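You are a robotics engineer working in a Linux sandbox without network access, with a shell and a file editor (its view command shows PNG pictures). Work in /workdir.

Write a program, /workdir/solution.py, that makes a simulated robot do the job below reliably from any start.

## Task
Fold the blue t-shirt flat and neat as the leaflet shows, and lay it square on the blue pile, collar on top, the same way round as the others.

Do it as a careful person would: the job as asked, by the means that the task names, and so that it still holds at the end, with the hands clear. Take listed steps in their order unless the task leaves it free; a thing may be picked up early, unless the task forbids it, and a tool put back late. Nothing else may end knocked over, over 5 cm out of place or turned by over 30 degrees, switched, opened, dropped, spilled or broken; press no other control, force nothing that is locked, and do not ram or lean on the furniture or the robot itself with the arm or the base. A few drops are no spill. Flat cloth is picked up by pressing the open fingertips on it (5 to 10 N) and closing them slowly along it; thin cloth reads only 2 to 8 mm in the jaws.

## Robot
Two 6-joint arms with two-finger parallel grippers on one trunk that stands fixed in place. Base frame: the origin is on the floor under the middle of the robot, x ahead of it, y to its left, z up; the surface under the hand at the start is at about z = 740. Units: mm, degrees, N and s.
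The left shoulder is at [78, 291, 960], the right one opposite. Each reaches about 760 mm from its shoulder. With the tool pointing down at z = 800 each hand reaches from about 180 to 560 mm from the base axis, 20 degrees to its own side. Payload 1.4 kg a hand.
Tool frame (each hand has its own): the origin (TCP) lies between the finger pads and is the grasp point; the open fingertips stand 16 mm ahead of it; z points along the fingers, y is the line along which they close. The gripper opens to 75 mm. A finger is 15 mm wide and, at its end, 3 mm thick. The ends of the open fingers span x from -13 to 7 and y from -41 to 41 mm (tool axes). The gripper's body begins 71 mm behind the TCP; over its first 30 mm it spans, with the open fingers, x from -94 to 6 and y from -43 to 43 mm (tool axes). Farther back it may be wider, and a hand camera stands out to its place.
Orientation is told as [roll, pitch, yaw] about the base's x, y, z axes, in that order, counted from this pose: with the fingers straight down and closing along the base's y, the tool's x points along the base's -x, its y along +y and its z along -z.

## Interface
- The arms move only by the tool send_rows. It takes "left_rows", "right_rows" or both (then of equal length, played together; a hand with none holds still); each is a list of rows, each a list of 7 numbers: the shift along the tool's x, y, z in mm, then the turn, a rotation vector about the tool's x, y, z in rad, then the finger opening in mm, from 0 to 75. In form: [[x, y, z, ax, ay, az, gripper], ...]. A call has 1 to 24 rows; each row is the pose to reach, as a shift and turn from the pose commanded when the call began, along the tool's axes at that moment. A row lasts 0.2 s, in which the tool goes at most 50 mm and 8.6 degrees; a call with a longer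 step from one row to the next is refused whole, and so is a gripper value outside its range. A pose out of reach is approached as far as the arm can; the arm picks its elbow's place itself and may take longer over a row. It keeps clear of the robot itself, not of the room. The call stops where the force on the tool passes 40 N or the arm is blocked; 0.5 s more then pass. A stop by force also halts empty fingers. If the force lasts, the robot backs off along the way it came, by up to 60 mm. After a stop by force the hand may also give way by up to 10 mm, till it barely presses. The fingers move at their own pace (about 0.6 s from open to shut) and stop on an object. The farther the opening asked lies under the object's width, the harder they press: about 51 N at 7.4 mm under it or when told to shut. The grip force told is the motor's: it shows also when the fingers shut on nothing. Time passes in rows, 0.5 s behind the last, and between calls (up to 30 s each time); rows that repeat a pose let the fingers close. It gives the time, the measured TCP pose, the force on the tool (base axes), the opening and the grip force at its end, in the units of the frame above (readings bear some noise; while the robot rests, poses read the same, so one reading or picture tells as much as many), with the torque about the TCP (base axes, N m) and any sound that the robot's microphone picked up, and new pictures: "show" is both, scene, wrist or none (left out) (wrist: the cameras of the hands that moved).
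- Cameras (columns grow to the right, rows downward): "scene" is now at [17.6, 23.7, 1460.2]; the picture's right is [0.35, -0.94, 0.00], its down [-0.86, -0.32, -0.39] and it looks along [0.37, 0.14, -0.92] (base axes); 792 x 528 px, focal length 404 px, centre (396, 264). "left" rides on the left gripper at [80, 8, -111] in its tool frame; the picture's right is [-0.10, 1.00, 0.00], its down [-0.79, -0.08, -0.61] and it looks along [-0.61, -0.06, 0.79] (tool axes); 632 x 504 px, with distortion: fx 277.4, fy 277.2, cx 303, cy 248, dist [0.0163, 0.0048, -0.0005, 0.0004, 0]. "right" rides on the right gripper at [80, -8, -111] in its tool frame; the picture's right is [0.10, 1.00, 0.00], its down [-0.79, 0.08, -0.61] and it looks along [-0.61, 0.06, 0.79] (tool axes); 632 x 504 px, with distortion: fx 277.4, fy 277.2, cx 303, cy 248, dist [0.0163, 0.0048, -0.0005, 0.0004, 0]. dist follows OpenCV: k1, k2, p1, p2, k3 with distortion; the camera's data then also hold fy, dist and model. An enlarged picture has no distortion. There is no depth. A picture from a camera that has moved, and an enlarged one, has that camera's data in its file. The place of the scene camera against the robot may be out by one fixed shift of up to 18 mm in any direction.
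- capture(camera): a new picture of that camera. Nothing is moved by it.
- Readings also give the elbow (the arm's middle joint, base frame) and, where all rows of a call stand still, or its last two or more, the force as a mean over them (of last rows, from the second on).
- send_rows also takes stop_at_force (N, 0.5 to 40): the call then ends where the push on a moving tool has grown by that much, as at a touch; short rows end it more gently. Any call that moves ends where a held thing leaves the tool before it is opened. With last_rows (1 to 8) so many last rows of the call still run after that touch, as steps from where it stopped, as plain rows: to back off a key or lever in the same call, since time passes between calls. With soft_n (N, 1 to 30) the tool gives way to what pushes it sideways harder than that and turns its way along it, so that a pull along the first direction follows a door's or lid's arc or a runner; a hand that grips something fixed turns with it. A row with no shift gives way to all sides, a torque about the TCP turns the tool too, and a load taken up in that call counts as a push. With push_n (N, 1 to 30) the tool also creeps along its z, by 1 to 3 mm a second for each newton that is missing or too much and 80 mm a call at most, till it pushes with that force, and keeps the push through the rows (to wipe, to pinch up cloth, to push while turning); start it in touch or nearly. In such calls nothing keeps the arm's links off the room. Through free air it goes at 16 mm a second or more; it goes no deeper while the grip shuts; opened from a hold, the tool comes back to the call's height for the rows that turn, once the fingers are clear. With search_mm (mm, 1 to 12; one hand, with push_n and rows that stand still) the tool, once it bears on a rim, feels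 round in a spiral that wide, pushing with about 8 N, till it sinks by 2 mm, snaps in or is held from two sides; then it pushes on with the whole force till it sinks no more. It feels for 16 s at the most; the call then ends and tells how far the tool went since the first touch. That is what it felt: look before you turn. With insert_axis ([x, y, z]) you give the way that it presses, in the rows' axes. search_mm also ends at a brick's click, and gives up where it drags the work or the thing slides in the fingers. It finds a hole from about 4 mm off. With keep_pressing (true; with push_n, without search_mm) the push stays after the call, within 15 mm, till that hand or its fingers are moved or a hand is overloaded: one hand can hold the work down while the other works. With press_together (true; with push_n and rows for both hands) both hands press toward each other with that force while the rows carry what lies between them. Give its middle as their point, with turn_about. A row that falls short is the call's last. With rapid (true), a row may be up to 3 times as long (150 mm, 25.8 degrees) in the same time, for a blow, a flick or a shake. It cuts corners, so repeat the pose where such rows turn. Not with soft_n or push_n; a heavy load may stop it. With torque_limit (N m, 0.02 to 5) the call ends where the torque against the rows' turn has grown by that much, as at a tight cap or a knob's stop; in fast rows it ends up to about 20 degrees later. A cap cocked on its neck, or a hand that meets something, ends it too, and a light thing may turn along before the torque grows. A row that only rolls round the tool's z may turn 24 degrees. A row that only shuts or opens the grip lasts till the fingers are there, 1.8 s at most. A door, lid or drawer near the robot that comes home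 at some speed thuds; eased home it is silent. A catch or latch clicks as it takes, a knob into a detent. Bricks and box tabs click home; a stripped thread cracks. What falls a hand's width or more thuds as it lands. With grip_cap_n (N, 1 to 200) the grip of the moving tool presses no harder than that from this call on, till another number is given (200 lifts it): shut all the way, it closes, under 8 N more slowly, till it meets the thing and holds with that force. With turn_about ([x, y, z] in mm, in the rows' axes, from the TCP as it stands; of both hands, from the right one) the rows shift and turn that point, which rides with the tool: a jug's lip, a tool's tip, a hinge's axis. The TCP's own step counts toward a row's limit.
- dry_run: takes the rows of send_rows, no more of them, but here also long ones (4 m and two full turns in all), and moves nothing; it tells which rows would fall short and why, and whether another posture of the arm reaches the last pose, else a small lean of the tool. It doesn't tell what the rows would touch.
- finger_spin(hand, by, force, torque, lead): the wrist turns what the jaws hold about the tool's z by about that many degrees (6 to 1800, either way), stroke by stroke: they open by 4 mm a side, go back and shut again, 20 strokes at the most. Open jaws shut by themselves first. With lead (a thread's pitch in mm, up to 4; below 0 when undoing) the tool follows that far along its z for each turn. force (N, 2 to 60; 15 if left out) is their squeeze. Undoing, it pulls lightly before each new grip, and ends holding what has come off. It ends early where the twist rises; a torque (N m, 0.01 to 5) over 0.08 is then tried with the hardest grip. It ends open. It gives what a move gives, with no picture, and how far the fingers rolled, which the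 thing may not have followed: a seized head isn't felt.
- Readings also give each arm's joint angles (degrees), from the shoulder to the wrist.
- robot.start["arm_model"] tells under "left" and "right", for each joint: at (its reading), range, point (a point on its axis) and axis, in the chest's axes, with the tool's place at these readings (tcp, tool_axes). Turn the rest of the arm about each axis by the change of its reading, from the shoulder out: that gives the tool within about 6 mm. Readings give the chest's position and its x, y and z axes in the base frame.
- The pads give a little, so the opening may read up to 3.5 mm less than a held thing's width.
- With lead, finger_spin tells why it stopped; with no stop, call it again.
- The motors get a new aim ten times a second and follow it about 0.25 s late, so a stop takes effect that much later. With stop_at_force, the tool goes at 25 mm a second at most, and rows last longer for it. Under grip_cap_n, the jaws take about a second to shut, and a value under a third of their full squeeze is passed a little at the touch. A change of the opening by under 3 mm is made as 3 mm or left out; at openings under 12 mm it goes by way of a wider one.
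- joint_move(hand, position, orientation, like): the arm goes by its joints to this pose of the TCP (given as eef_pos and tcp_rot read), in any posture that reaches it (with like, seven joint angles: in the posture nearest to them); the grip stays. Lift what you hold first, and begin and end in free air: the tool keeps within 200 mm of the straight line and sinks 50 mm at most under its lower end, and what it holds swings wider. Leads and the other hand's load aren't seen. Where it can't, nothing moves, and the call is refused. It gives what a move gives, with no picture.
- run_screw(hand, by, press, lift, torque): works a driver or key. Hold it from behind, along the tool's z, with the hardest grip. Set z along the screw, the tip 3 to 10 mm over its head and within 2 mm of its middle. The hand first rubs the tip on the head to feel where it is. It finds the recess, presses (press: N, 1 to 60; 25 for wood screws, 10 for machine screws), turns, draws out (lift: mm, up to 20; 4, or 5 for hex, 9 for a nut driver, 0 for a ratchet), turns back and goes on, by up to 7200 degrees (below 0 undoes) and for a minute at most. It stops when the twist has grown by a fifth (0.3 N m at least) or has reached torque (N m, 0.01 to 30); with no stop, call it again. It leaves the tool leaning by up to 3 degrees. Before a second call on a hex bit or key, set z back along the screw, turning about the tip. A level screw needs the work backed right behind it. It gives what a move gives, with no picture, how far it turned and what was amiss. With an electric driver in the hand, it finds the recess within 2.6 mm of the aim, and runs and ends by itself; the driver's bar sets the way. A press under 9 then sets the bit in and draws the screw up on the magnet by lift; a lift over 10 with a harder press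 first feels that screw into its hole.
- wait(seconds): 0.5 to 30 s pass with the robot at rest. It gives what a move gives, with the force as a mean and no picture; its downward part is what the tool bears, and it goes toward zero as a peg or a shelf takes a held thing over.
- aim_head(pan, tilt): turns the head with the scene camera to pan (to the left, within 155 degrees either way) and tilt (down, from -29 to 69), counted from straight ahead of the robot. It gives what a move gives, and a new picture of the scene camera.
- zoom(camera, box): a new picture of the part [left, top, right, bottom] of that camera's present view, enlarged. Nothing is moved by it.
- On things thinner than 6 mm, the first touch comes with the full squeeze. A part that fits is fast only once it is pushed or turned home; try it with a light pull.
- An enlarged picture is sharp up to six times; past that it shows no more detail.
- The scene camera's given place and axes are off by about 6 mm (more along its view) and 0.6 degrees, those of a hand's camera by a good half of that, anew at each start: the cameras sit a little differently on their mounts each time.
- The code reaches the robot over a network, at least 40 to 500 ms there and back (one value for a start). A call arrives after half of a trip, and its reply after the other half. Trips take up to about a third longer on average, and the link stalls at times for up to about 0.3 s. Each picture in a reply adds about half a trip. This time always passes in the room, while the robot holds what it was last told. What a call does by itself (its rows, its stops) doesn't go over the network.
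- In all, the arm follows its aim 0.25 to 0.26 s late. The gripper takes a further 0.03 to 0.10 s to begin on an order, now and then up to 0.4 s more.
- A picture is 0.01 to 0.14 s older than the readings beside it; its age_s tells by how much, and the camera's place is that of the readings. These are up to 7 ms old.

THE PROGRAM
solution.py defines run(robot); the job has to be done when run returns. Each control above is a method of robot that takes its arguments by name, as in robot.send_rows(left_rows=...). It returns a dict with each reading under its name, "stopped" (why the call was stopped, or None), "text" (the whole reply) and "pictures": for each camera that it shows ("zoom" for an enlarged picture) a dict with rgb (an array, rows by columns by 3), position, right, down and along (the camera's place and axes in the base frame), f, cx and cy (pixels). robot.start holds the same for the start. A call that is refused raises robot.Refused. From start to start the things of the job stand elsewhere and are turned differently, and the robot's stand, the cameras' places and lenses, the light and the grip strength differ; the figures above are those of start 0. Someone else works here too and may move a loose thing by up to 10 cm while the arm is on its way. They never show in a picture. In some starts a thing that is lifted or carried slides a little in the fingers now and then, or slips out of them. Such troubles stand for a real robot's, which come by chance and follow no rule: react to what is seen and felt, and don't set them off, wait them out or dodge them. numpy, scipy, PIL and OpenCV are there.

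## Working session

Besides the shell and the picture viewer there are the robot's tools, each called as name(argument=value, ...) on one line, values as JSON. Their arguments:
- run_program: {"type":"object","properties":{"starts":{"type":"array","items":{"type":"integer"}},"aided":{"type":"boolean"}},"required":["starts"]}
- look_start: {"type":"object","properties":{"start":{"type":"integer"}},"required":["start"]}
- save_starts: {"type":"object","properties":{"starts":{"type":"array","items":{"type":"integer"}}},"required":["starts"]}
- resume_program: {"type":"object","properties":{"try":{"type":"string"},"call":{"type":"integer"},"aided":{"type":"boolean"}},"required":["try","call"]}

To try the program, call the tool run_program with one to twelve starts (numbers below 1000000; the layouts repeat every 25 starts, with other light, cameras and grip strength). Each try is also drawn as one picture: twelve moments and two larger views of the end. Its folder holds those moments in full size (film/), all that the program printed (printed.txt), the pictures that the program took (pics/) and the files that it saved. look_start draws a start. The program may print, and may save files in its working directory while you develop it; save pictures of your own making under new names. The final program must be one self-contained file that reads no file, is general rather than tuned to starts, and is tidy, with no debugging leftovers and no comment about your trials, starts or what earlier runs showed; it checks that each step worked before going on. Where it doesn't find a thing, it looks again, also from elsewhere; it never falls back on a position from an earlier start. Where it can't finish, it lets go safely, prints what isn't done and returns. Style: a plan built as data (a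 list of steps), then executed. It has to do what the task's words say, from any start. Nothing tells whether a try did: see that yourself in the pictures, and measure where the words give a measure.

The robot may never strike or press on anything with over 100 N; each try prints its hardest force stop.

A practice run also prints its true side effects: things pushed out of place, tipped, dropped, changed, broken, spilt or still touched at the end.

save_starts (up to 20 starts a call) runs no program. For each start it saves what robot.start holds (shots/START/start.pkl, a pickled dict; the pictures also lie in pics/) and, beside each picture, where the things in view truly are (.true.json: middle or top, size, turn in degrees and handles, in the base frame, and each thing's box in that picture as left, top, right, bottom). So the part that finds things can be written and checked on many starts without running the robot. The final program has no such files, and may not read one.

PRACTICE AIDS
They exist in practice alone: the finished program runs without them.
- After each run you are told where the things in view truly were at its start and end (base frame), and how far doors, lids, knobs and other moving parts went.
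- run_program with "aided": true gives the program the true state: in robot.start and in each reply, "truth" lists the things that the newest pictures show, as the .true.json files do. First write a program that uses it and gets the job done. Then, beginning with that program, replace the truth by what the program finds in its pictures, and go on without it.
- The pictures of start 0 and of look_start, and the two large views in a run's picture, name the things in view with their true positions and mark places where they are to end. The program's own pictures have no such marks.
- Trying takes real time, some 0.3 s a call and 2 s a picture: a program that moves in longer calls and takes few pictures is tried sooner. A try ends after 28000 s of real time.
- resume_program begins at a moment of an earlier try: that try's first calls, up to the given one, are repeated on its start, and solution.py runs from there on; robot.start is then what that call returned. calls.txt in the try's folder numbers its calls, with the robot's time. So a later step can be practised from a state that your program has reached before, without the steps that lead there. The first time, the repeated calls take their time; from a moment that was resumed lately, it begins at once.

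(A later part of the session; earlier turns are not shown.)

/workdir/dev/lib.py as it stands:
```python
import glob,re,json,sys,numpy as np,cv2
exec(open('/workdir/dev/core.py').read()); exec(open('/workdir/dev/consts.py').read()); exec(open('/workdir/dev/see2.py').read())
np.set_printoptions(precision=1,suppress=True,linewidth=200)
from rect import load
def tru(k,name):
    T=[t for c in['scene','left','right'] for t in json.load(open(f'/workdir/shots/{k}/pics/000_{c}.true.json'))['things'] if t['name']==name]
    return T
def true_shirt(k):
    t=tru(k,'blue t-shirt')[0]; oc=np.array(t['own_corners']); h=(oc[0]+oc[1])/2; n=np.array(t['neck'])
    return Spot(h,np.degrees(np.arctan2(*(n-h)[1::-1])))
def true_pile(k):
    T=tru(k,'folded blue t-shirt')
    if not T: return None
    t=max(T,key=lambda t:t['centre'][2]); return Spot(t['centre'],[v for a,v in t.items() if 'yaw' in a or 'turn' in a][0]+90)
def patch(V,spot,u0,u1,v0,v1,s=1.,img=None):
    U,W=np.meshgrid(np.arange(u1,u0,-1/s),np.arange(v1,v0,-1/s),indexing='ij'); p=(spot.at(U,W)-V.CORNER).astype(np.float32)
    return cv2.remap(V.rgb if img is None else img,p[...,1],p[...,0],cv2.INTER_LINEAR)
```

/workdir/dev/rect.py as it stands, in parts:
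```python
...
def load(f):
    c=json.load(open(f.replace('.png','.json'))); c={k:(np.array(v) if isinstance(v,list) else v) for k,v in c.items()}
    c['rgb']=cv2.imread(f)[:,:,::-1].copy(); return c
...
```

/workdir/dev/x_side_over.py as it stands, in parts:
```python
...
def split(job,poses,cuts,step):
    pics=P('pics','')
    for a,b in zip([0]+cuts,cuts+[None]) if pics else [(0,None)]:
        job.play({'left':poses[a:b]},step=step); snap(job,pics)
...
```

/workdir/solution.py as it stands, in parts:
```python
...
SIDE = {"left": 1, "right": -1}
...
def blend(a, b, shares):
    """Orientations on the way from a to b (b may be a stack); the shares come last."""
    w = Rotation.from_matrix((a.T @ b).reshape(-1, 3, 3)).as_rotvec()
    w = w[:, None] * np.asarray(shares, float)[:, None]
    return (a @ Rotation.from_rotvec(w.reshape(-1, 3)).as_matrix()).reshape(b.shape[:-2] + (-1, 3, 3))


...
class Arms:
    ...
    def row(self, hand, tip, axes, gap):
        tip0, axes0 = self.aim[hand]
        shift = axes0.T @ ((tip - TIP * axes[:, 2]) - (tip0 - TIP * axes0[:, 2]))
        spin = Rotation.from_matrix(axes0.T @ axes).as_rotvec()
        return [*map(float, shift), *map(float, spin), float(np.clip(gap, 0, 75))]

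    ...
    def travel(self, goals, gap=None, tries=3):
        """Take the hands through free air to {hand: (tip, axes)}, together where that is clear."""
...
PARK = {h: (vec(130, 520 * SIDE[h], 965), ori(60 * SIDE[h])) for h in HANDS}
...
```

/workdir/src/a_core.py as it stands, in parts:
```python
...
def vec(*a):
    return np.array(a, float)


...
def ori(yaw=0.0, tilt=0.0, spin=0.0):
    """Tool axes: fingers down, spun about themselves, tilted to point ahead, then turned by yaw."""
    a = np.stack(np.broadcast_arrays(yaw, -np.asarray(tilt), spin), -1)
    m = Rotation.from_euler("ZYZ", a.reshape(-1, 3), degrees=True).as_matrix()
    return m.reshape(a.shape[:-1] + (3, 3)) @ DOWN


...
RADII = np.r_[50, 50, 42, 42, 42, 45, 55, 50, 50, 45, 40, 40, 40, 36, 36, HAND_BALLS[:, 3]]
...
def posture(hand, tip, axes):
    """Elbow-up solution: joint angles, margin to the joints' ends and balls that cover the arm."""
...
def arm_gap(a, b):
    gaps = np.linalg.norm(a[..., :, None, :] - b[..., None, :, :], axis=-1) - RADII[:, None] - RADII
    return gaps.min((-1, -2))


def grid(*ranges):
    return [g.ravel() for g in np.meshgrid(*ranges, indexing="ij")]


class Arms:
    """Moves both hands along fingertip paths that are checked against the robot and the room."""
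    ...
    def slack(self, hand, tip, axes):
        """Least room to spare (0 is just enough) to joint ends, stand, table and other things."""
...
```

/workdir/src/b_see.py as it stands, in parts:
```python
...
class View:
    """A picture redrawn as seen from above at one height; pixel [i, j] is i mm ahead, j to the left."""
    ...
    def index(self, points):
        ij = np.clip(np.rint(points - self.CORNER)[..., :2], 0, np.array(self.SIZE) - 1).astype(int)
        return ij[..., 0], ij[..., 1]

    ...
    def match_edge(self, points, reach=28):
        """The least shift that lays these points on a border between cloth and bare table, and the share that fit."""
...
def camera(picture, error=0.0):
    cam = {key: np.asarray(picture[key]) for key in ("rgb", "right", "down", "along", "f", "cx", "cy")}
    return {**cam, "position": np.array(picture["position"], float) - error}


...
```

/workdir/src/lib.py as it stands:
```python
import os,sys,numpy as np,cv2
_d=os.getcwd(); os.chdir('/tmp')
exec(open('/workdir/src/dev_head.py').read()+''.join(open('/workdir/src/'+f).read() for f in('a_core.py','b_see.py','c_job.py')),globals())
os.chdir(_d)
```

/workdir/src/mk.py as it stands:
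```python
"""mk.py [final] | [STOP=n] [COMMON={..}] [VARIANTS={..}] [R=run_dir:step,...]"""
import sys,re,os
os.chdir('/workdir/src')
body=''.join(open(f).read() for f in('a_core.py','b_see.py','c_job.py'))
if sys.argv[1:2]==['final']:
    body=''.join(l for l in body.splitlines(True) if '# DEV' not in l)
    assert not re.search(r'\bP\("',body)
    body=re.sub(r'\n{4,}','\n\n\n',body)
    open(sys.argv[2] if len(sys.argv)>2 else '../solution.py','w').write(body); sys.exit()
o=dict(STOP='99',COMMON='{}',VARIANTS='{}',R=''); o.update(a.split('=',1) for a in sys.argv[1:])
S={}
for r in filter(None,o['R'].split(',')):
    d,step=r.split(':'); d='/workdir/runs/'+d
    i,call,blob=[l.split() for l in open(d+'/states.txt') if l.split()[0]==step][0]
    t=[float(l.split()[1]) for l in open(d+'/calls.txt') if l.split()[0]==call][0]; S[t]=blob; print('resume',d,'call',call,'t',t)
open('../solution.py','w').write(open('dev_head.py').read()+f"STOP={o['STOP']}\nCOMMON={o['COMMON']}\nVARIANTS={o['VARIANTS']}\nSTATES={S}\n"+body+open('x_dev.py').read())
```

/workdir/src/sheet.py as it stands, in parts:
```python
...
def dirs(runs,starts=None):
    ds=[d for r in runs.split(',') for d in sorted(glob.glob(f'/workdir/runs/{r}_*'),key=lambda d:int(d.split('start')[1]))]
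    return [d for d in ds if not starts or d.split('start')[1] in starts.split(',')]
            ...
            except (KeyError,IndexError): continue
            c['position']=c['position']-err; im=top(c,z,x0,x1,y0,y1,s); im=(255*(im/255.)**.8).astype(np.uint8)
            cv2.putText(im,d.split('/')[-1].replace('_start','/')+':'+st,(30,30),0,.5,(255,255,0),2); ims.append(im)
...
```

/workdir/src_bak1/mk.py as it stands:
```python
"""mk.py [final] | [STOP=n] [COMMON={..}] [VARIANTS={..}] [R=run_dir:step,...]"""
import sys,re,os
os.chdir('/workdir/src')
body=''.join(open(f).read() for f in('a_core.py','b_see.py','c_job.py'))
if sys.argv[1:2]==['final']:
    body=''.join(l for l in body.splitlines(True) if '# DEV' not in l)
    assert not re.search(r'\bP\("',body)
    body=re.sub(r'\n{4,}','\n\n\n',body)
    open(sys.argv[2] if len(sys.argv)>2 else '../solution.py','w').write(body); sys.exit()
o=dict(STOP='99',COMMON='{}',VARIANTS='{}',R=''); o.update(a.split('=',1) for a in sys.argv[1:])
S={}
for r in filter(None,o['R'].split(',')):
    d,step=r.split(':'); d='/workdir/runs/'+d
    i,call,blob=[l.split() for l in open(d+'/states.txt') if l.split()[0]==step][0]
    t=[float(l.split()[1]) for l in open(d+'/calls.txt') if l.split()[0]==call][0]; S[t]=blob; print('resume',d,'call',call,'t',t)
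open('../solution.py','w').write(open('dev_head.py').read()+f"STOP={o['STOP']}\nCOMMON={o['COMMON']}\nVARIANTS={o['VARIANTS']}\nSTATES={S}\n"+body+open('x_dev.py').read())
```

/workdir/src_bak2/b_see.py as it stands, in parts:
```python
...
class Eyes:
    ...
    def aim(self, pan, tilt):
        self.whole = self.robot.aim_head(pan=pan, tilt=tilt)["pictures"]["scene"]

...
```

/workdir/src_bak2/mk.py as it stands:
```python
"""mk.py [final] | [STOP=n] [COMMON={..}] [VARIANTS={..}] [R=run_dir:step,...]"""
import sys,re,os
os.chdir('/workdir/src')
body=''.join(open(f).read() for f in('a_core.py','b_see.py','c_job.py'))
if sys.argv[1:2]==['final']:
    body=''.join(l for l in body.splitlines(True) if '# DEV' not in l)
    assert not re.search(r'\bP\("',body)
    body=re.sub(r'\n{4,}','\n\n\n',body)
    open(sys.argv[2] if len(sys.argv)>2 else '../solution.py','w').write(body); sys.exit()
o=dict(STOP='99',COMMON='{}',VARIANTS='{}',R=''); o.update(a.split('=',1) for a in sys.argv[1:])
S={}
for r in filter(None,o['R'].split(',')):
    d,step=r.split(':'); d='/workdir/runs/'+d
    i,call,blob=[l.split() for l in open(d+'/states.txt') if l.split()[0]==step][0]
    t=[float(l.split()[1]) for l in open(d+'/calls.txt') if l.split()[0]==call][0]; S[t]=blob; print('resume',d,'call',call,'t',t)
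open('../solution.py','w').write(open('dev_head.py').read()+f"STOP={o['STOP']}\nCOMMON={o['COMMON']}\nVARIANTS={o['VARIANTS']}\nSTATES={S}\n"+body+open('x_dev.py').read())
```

View /workdir/pics/m.png

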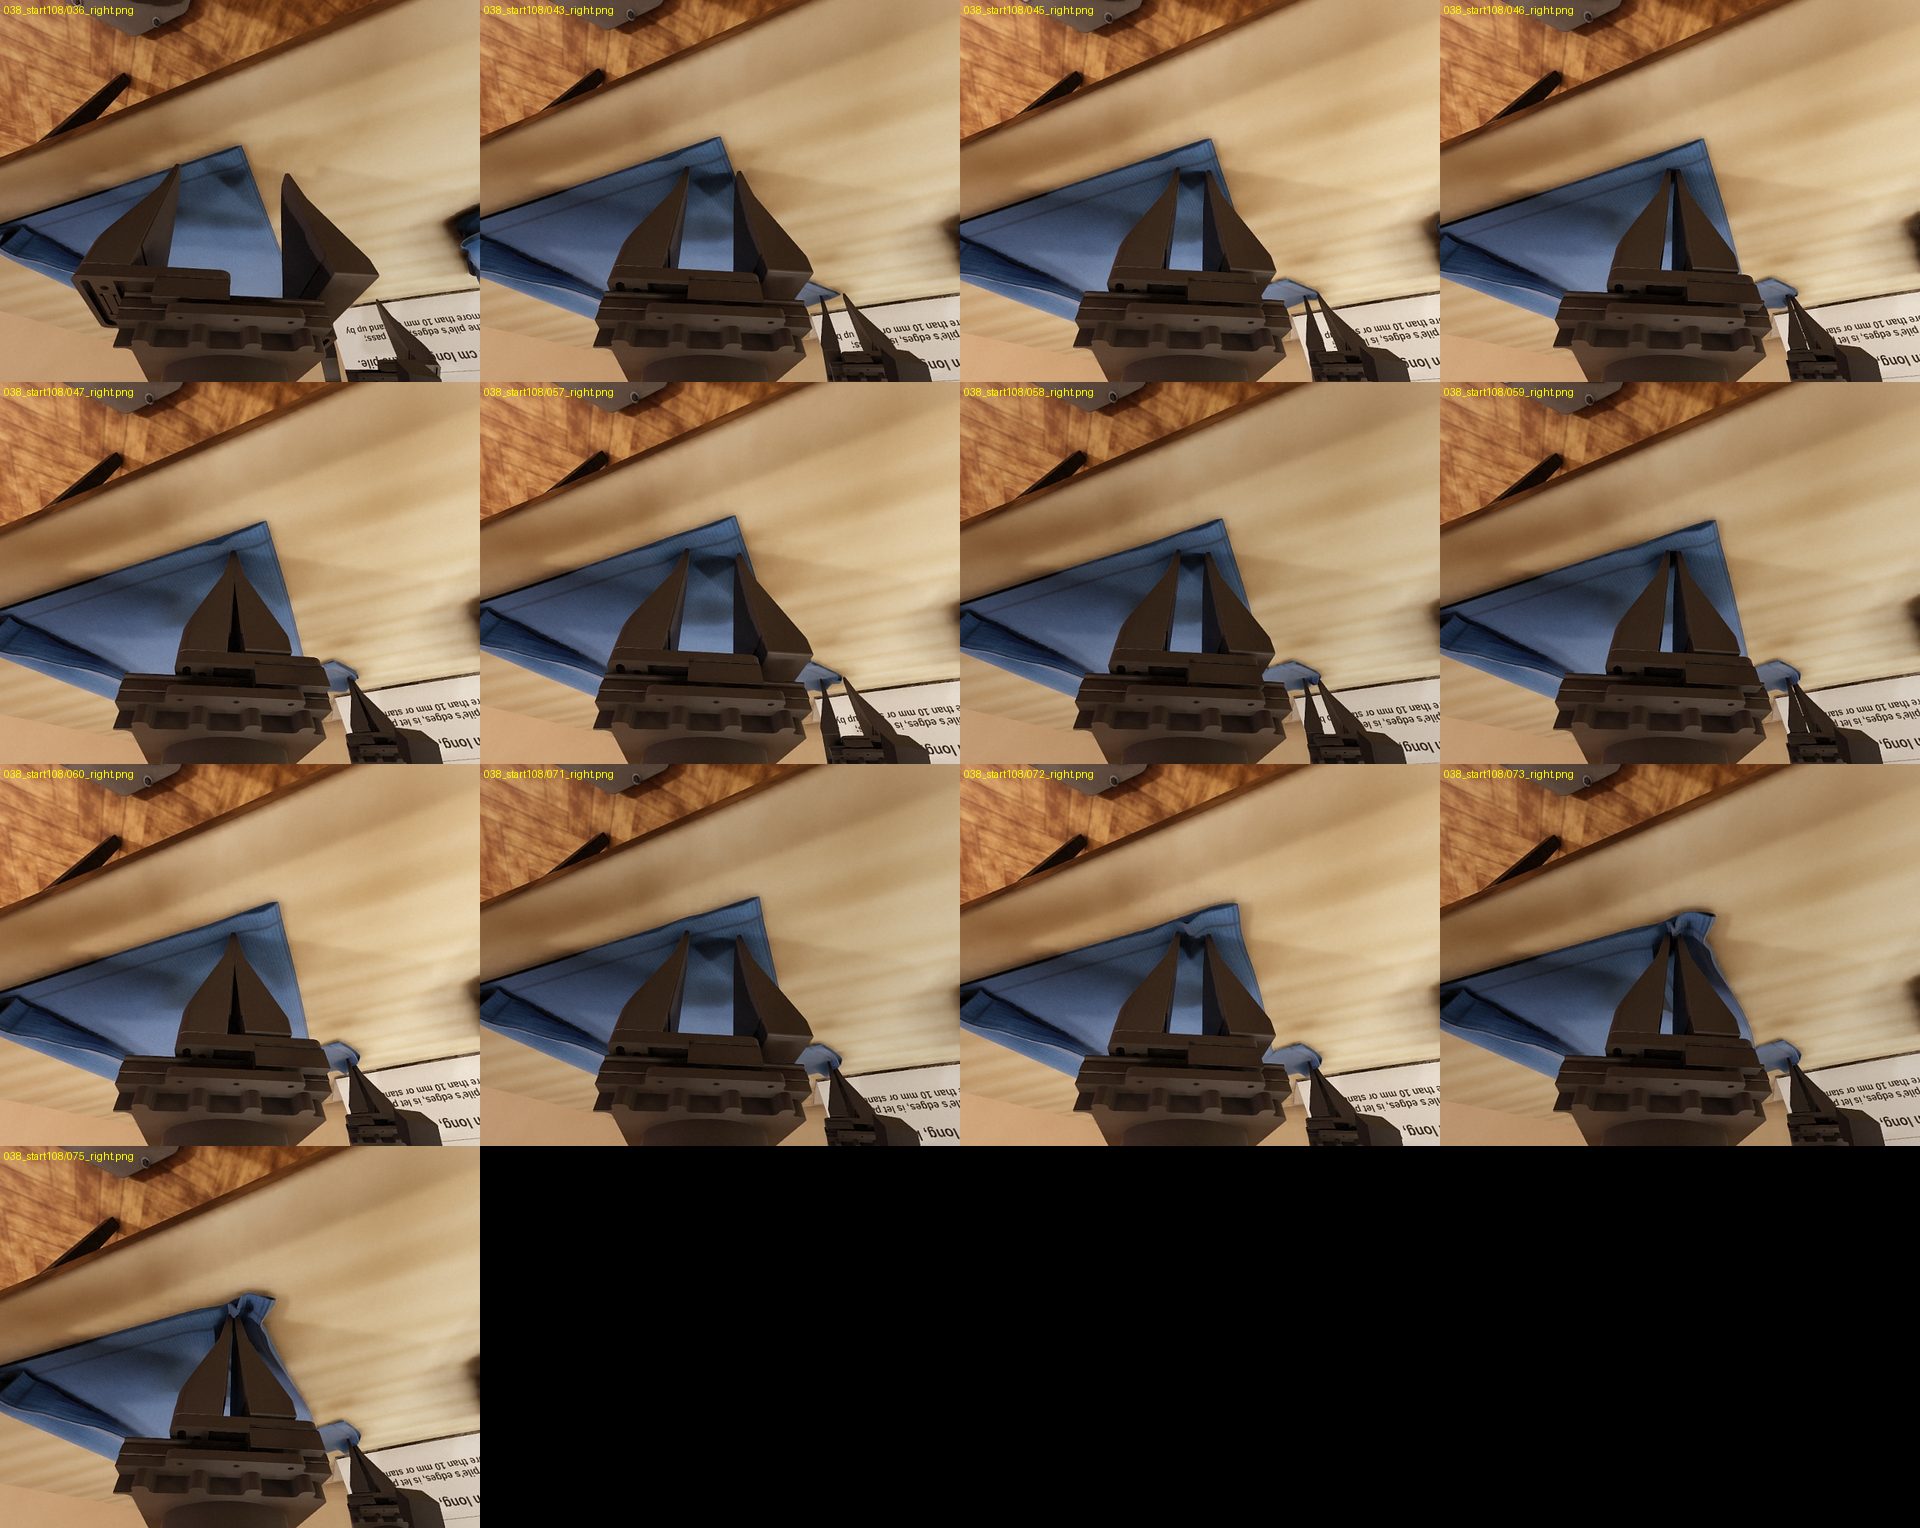

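```bash
cd /workdir/src; awk '/^STEP 4/{p=1} /^STEP 5/{p=0} p' ../runs/037_start115/log.txt | grep -v "hardest press" | cut -c1-200 | grep -v "^zoom\|TRUTH" | head -30; cat > /tmp/t.py <<'E'
import sys; sys.path.insert(0,'/workdir/src')
from lib import *
def show(a,b):
    A=posture('left',*a)[2]; B=posture('right',*b)[2]
    g=np.linalg.norm(A[:,None]-B[None],axis=-1)-RADII[:,None]-RADII
    i,j=np.unravel_index(g.argmin(),g.shape); print(g.min(),i,j,A[i],B[j])
show((vec(247,-186,766),ori(15,-13)),(vec(576,-266,766),ori(0,6)))
show((vec(618,245,740),ori(0,20)),(vec(315,149,740),ori(-19,5)))
E
python3 /tmp/t.py; grep -h "^grip" ../runs/037_start*/log.txt | awk '{print $NF}' | sort -n | tr '\n' ' '
```

```text
STEP 4 fold the second side and sleeve in call 22 t 41.8
grip right [ 553.6 -247.   740. ] off 0.0 yaw 0.02 tilt 10.0 room 44
grip left [ 243.5 -154.1  740. ] off 15.0 yaw 15.02 tilt -10.0 room 3
grip right [ 553.6 -247.   740. ] off 0.0 yaw 0.02 tilt 5.0 room 14
  t=47.6 l aim [ 247.9 -170.5  794. ] err [ 0.8  1.6 -3.5] ori [ 15. -10.   0.] F [0.8, -0.3, -0.3] gap 74.7
  t=47.6 r aim [ 553.6 -262.   794. ] err [ 3.  -1.3  0.7] ori [0. 6. 0.] F [-3.9, 0.3, 1.1] gap 75.1
> the left forearm leant on something, up to 6 N
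  t=48.7 r aim [ 553.6 -262.   760. ] err [-0.  -1.5 -0.8] ori [0. 5. 0.] F [0.8, 0.5, 0.6] gap 75.1
  t=48.7 l aim [ 247.9 -170.5  760. ] err [ 1.5  0.2 -0.7] ori [ 15. -10.  -0.] F [1.7, -2.7, -1.1] gap 74.7
> the left forearm leant on something, up to 4 N
sighted right [16. -3.] 0.69
sighted left [ -5. -16.] 0.78
  t=50.1 r aim [ 576.5 -266.   767.6] err [0. 0. 0.] ori [-0.  7.  0.] F [-3.7, -0.5, -0.5] gap 29.6
  t=50.1 l aim [ 246.7 -186.2  765.8] err [0. 0. 0.] ori [ 15. -13.  -2.] F [1.4, 5.8, 20.0] gap 33.3
> the right forearm leant on something, up to 25 N
> stopped in row 3 (left hand): the force on the tool passed its limit at 40 N (the readings are from after the stop) (forearm on the other arm); the commanded pose is now the measured one
  t=51.0 r aim [ 576.5 -266.   764.2] err [-3.  -1.5  0.4] ori [-0.  7.  0.] F [-5.3, -1.1, 1.0] gap 29.6
> the right forearm leant on something, up to 18 N
  t=51.9 r aim [ 576.5 -266.   760.7] err [-19.4  -2.7 -13.2] ori [-0.  3.  0.] F [-38.7, -2.9, -2.2] gap 29.6
> the right forearm leant on something, up to 16 N
  t=52.8 r aim [ 576.5 -266.   757.3] err [-9.6 -2.1 -7.9] ori [-0.  5.  0.] F [-2.1, -0.2, -1.1] gap 29.6
> the right forearm leant on something, up to 14 N
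  t=53.7 r aim [ 576.5 -266.   753.8] err [-7.9 -2.1 -7. ] ori [-0.  6.  0.] F [2.7, 0.5, -1.5] gap 29.6
> the right forearm leant on something, up to 12 N
  t=54.6 r aim [ 576.5 -266.   750.4] err [-7.3 -2.2 -5. ] ori [-0.  6.  0.] F [4.0, 1.0, -0.8] gap 29.6
> the right forearm leant on something, up to 10 N
  t=55.5 r aim [ 576.5 -266.   746.9] err [-7.5 -1.9 -3. ] ori [-0.  6.  0.] F [3.5, 0.1, 3.8] gap 29.6
> the right forearm leant on something, up to 9 N
  t=56.4 r aim [ 576.5 -266.   745.2] err [-4.4 -1.6 -0.4] ori [-0.  6.  0.] F [-4.4, -0.5, -0.3] gap 29.6
> the right forearm leant on something, up to 12 N
-2.2229413522617705 14 6 [ 363.3 -224.7  929.5] [ 341.3 -282.3  993.4]
48.84445433016771 6 12 [ 327.   272.7 1049.5] [340.9 138.5 999.5]
-1 -1 0 1 1 1 1 1 1 1 1 2 2 2 2 2 2 2 3 3 3 3 4 4 5 5 5 6 6 7 7 7 7 7 8 8 8 10 11 12 12 13 14 14 15 15 16 16 16 16 17 17 18 20 20 21 22 22 22 22 23 23 26 28 28 29 30 30 32 32 34 35 36 38 42 42 43 43 44 45 45 
```

```bash
cd /workdir/src; cat > /tmp/t.py <<'E'
import sys; sys.path.insert(0,'/workdir/src')
from lib import *
class R: start={}
arms=Arms.__new__(Arms); arms.obstacles={}
for hx,y0 in((175,-28),(184,-28),(200,-28),(225,-21),(260,-10),(297,0)):
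    far=vec(hx+330,y0-241,740); near=vec(max(hx+20,190),y0-150,740)
    off,flip,tilt=grid(np.arange(-30,31,5.),[0,180],np.arange(-35,38,5.))
    room,B=arms.slack('left',near,ori(off+flip,tilt))
    out=[]
    for fy,ft in((0,5),(0,20),(0,35),(-30,20),(30,20),(30,35)):
        r,A=arms.slack('right',far,ori(fy,ft))
        g=arm_gap(B,A); ok=room>2
        if not ok.any(): continue
        i=np.argmax(np.where(ok,g,-99)); j=np.argmax(np.where(ok&(abs(off)<=15)&(abs(tilt)<=25),g,-99))
        print(hx,'far',fy,ft,'room',round(r),'best gap',round(g[i]),(off+flip)[i],tilt[i],'| mild',round(g[j]),(off+flip)[j],tilt[j],round(room[j]))
E
python3 /tmp/t.py
```

```text
175 far 0 5 room 47 best gap 60 30.0 -20.0 | mild 55 5.0 -10.0 7
175 far 0 20 room 48 best gap 59 30.0 -20.0 | mild 53 5.0 -10.0 7
175 far 0 35 room 13 best gap 67 30.0 -25.0 | mild 49 10.0 -10.0 7
175 far -30 20 room 48 best gap 57 0.0 -10.0 | mild 57 0.0 -10.0 7
175 far 30 20 room 48 best gap 95 30.0 -35.0 | mild 79 15.0 -25.0 21
175 far 30 35 room 13 best gap 89 30.0 -35.0 | mild 71 15.0 -25.0 21
184 far 0 5 room 47 best gap 68 200.0 35.0 | mild 57 10.0 -10.0 7
184 far 0 20 room 48 best gap 68 200.0 35.0 | mild 56 10.0 -10.0 7
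184 far 0 35 room 13 best gap 66 30.0 -25.0 | mild 52 15.0 -10.0 7
184 far -30 20 room 48 best gap 56 10.0 -10.0 | mild 56 10.0 -10.0 7
184 far 30 20 room 48 best gap 95 30.0 -35.0 | mild 84 15.0 -25.0 13
184 far 30 35 room 13 best gap 92 30.0 -30.0 | mild 73 15.0 -20.0 17
200 far 0 5 room 47 best gap 77 210.0 35.0 | mild 60 15.0 -10.0 7
200 far 0 20 room 48 best gap 89 210.0 30.0 | mild 59 15.0 -10.0 7
200 far 0 35 room 13 best gap 71 210.0 30.0 | mild 51 15.0 -10.0 7
200 far -30 20 room 48 best gap 75 210.0 35.0 | mild 57 15.0 -10.0 7
200 far 30 20 room 48 best gap 106 210.0 35.0 | mild 84 15.0 -20.0 8
200 far 30 35 room 13 best gap 96 210.0 30.0 | mild 73 15.0 -20.0 8
225 far 0 5 room 24 best gap 65 30.0 -15.0 | mild 44 15.0 -10.0 8
225 far 0 20 room 48 best gap 87 210.0 30.0 | mild 67 195.0 25.0 21
225 far 0 35 room 13 best gap 84 210.0 20.0 | mild 78 195.0 20.0 10
225 far -30 20 room 48 best gap 73 210.0 35.0 | mild 57 15.0 -10.0 8
225 far 30 20 room 48 best gap 105 30.0 -25.0 | mild 96 15.0 -15.0 4
225 far 30 35 room 13 best gap 97 210.0 25.0 | mild 94 195.0 25.0 21
260 far 0 5 room -47 best gap 57 30.0 -20.0 | mild 10 15.0 -5.0 9
260 far 0 20 room 48 best gap 79 30.0 -5.0 | mild 69 15.0 -5.0 9
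260 far 0 35 room 13 best gap 79 200.0 20.0 | mild 78 195.0 20.0 20
260 far -30 20 room 48 best gap 71 30.0 -5.0 | mild 59 15.0 -5.0 9
260 far 30 20 room 48 best gap 107 25.0 -20.0 | mild 70 15.0 -5.0 9
260 far 30 35 room 13 best gap 96 30.0 -25.0 | mild 91 195.0 25.0 8
297 far 0 5 room -123 best gap 62 30.0 -15.0 | mild 23 180.0 -25.0 4
297 far 0 20 room 12 best gap 69 30.0 -10.0 | mild 45 180.0 -25.0 4
297 far 0 35 room 13 best gap 73 -30.0 15.0 | mild 72 180.0 -15.0 12
297 far -30 20 room -5 best gap 59 30.0 -10.0 | mild 31 180.0 -25.0 4
297 far 30 20 room 5 best gap 87 30.0 -15.0 | mild 43 180.0 -25.0 4
297 far 30 35 room 13 best gap 90 30.0 -15.0 | mild 82 15.0 5.0 12
```

```bash
cd /workdir/src; cat > /tmp/probe.py <<'E'
def run(robot):
    import re
    arms=Arms(robot); arms.travel(PARK)
    for hand,y in (("right",110),("left",-150)):
        arms.travel({hand:(vec(300,y,850),ori(0,0))},{hand:34})
        s=SIDE[hand]
        for yaw in (-20,0,20,-170*s,-190*s,-210*s):
            for tilt in (-35,-20,-10,0,10,20,35):
                ax=ori(-yaw if abs(yaw)<90 else -yaw,tilt)
                xs=np.arange(258,150,-5.)
                if posture(hand,vec(220,y,738),ax)[1]<1: continue
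                rows=[arms.row(hand,vec(300,y,850),blend(arms.aim[hand][1],ax,[.5])[0],34),arms.row(hand,vec(300,y,800),ax,34)]+[arms.row(hand,vec(x,y,738),ax,34) for x in xs]
                t=robot.dry_run(**{hand+'_rows':rows})['text']
                room=arms.slack(hand,np.c_[xs,0*xs+y,0*xs+738],ax)[0]
                m=re.findall(r'row (\d+)',t)
                print(hand,-yaw,tilt,'model x',xs[room>=0].min() if (room>=0).any() else None,'guard x',xs[int(m[0])-3]+5 if m and int(m[0])>2 else m[:1],'body' in t,file=_LOG,flush=True)
        arms.travel(PARK)
    print(t)
E
python3 mk.py; cat /tmp/probe.py >> ../solution.py
```

```text
(no output)
```

run_program(starts=[19], aided=true)

```text
start 19: the program ran to its end; ended at 56 s after 75 calls; force stops 0; side effects: none; picture: runs/039_start19/film.png
truly, at the start (base frame, mm): blue t-shirt middle [410.0, -55.0, 742.0], its own corners (two of the hem, then the upper outer ends) [[176.0, -218.0, 742.0], [181.0, 115.0, 742.0], [529.0, 195.0, 743.0], [521.0, -309.0, 743.0]], the middle of its top edge [613.0, -58.0, 742.0], 100% lying open; folded blue t-shirt middle [327.0, 365.0, 771.0], turned -113.0 degrees; folded blue t-shirt middle [336.0, 370.0, 750.0], turned -116.0 degrees
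truly, at the end (base frame, mm): blue t-shirt middle [410.0, -55.0, 742.0], its own corners (two of the hem, then the upper outer ends) [[176.0, -218.0, 742.0], [181.0, 115.0, 742.0], [529.0, 195.0, 743.0], [521.0, -309.0, 743.0]], the middle of its top edge [613.0, -58.0, 742.0], 100% lying open; red pillar candle middle [237.0, 570.0, 771.0], turned 90.0 degrees; candle socket middle [237.0, 655.0, 748.0], turned 90.0 degrees; folded blue t-shirt middle [327.0, 365.0, 771.0], turned -113.0 degrees; top frame middle [352.0, 610.0, 746.0], turned -90.0 degrees; folded blue t-shirt middle [336.0, 370.0, 750.0], turned -116.0 degrees; lantern base middle [357.0, 780.0, 752.0], turned -90.0 degrees; lantern roof middle [497.0, 610.0, 772.0], turned -90.0 degrees
left hand would fall short: row 12, 13, 14, 15, 16, 17, 18, 19, 20, 21, 22, 23, 24 (row 12: the arm would meet the robot's body; short by 4.0 mm and 0.0 degrees; no clear posture reaches the last pose from here)
```

```bash
cd /workdir/src; grep "model x" ../runs/039_start19/log.txt | awk '{printf "%s %s %s m=%s g=%s %s | ", substr($1,1,1),$2,$3,$6,$9,substr($10,1,1)} NR%4==0{print ""}'
```

```text
r 20 -10 m=183.0 g=['1'] F | r 20 0 m=None g=243.0 T | r 20 10 m=None g=263.0 T | r 20 20 m=None g=263.0 T | 
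r 20 35 m=None g=['2'] T | r 0 -20 m=173.0 g=['1'] F | r 0 -10 m=178.0 g=158.0 T | r 0 0 m=None g=248.0 T | 
r 0 10 m=None g=263.0 T | r 0 20 m=None g=263.0 T | r 0 35 m=None g=['2'] T | r -20 -35 m=163.0 g=['1'] F | 
r -20 -20 m=173.0 g=163.0 T | r -20 -10 m=183.0 g=173.0 T | r -20 0 m=None g=243.0 T | r -20 10 m=None g=263.0 T | 
r -20 20 m=None g=263.0 T | r -20 35 m=None g=['2'] T | r -170 -35 m=None g=['1'] F | r -170 -20 m=None g=['1'] F | 
r -170 -10 m=None g=['1'] F | r -170 0 m=None g=['1'] F | r -190 -35 m=None g=['1'] F | r -190 -20 m=None g=['1'] F | 
r -190 -10 m=None g=['1'] F | r -190 0 m=None g=['1'] F | r -190 10 m=258.0 g=248.0 T | r -190 20 m=233.0 g=233.0 T | 
r -190 35 m=203.0 g=['2'] F | r -210 -35 m=None g=['1'] F | r -210 -20 m=None g=['1'] F | r -210 -10 m=None g=['1'] F | 
r -210 0 m=None g=['1'] F | r -210 10 m=258.0 g=253.0 T | r -210 20 m=238.0 g=238.0 T | r -210 35 m=208.0 g=218.0 T | 
l 20 -35 m=163.0 g=['1'] F | l 20 -20 m=173.0 g=['1'] F | l 20 -10 m=183.0 g=['1'] F | l 20 0 m=None g=['1'] F | 
l 20 10 m=None g=['1'] F | l 20 20 m=None g=263.0 T | l 20 35 m=None g=['2'] T | l 0 -10 m=178.0 g=['1'] F | 
l 0 0 m=None g=['1'] F | l 0 10 m=None g=['1'] F | l 0 20 m=None g=263.0 T | l 0 35 m=None g=['2'] T | 
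l -20 0 m=None g=['1'] F | l -20 10 m=None g=['1'] F | l -20 20 m=None g=263.0 T | l -20 35 m=None g=['2'] T | 
l 170 -35 m=None g=['1'] F | l 170 -20 m=None g=['1'] F | l 170 -10 m=None g=['1'] F | l 170 0 m=None g=['1'] F | 
l 190 -35 m=None g=['1'] F | l 190 -20 m=None g=['1'] F | l 190 -10 m=None g=['1'] F | l 190 0 m=None g=['1'] F | 
l 190 10 m=258.0 g=['1'] F | l 190 20 m=233.0 g=['1'] F | l 190 35 m=203.0 g=['2'] F | l 210 -20 m=None g=['1'] F | 
l 210 -10 m=None g=['1'] F | l 210 0 m=None g=['1'] F | l 210 10 m=258.0 g=['1'] F | l 210 20 m=238.0 g=['1'] F | 
l 210 35 m=208.0 g=218.0 T | 
```

```bash
cd /workdir/src; cat > ws2.py <<'E'
"""ws2.py RUN which(thickness list) [starts] -- hand-camera pictures of the sightings with the outline drawn as guessed (white) and matched (green)"""
import sys,pickle
from sheet import dirs
from lib import *
ims=[]; want=[float(x) for x in sys.argv[2].split(',')]
for d in dirs(sys.argv[1],sys.argv[3] if len(sys.argv)>3 else None):
    for hand,point,outline,height,pic,mounts in pickle.load(open(d+'/sights.pkl','rb')):
        if height not in want: continue
        cam=camera(pic); cam['cx'],cam['cy']=mounts[hand]+(cam['cx'],cam['cy'])
        pts=outline[np.linalg.norm(outline-point,axis=1)<105]
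        v=View(cam,height); off,sc=v.match_edge(pts); im=v.rgb.copy()
        for sp,c in((0,(255,255,255)),(off,(0,255,0))):
            for p in pts+sp: cv2.circle(im,tuple(map(int,v.index(p)[::-1])),1,c,-1)
        cv2.circle(im,tuple(map(int,v.index(cam['position'])[::-1])),4,(255,0,0),-1)
        i,j=v.index(point); im=np.pad(im,((150,150),(150,150),(0,0)))[i+25:i+275,j+25:j+275][::-1,::-1].copy()
        cv2.putText(im,f"{d.split('start')[1]} {hand[0]} {off[:2]} {sc:.2f} z{cam['position'][2]-740:.0f}",(2,12),0,.45,(255,255,0)); ims.append(im)
cols=8
while len(ims)%cols: ims.append(ims[0]*0)
cv2.imwrite('/workdir/pics/m.png',np.vstack([np.hstack(ims[i:i+cols]) for i in range(0,len(ims),cols)])[:,:,::-1])
E
python3 ws2.py 037 7,20; grep -H "^abreast\|^collar" ../runs/037_start*/log.txt | grep collar | cut -c18-
```

```text
100/log.txt:collar [321.2  -3.7] -1.13 0.49
104/log.txt:collar [319.4 -10.2] 1.68 0.92
107/log.txt:collar [328.3   3.6] -1.32 0.53
108/log.txt:collar [316.7 -16.8] -3.67 0.7
109/log.txt:collar [322.5   3.3] 2.47 0.53
110/log.txt:collar [318.2  10.5] 2.52 0.53
112/log.txt:collar [330.3  -9.9] -1.8 0.56
115/log.txt:collar [329.3  12.1] -1.32 0.73
122/log.txt:collar [321.9   2.3] -1.13 0.92
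124/log.txt:collar [322.2  -1. ] -1.2 0.69Traceback (most recent call last):
  File "/workdir/src/ws2.py", line 9, in <module>
    cam=camera(pic); cam['cx'],cam['cy']=mounts[hand]+(cam['cx'],cam['cy'])
        ^^^^^^
NameError: name 'camera' is not defined
```

View /workdir/pics/m.png

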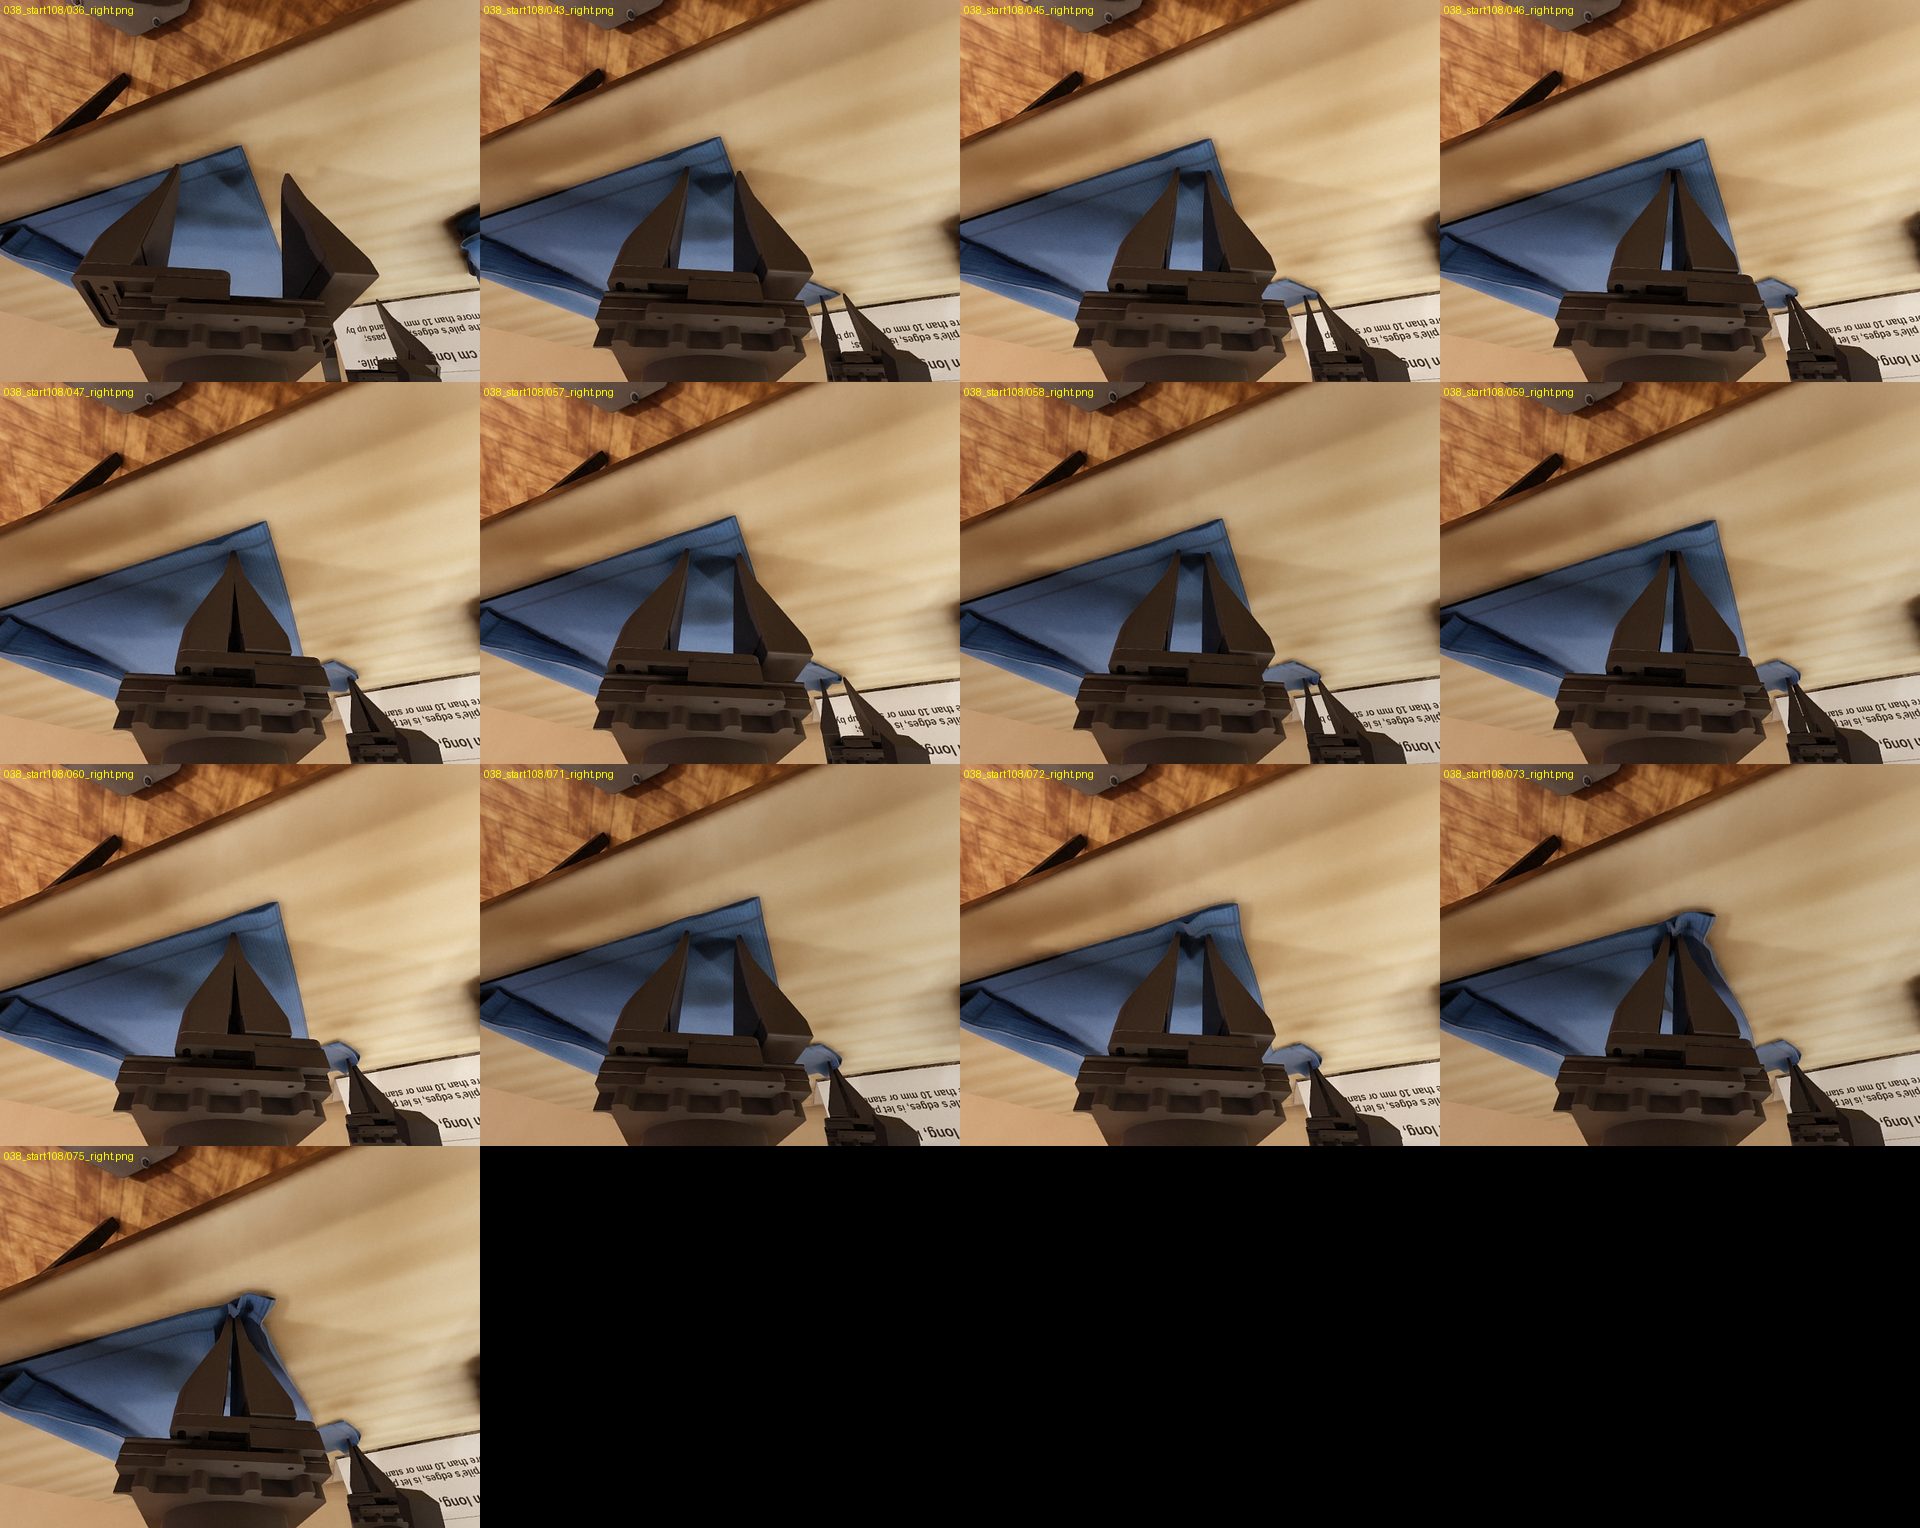

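```bash
cd /workdir/src; sed -i 's/^from sheet import dirs$/from lib import */; 0,/^from lib import \*$/! s/^from lib import \*$/from sheet import dirs/' ws2.py; head -5 ws2.py; python3 ws2.py 037 7,20 && echo ok
```

```text
"""ws2.py RUN which(thickness list) [starts] -- hand-camera pictures of the sightings with the outline drawn as guessed (white) and matched (green)"""
import sys,pickle
from lib import *
from sheet import dirs
ims=[]; want=[float(x) for x in sys.argv[2].split(',')]
ok
```

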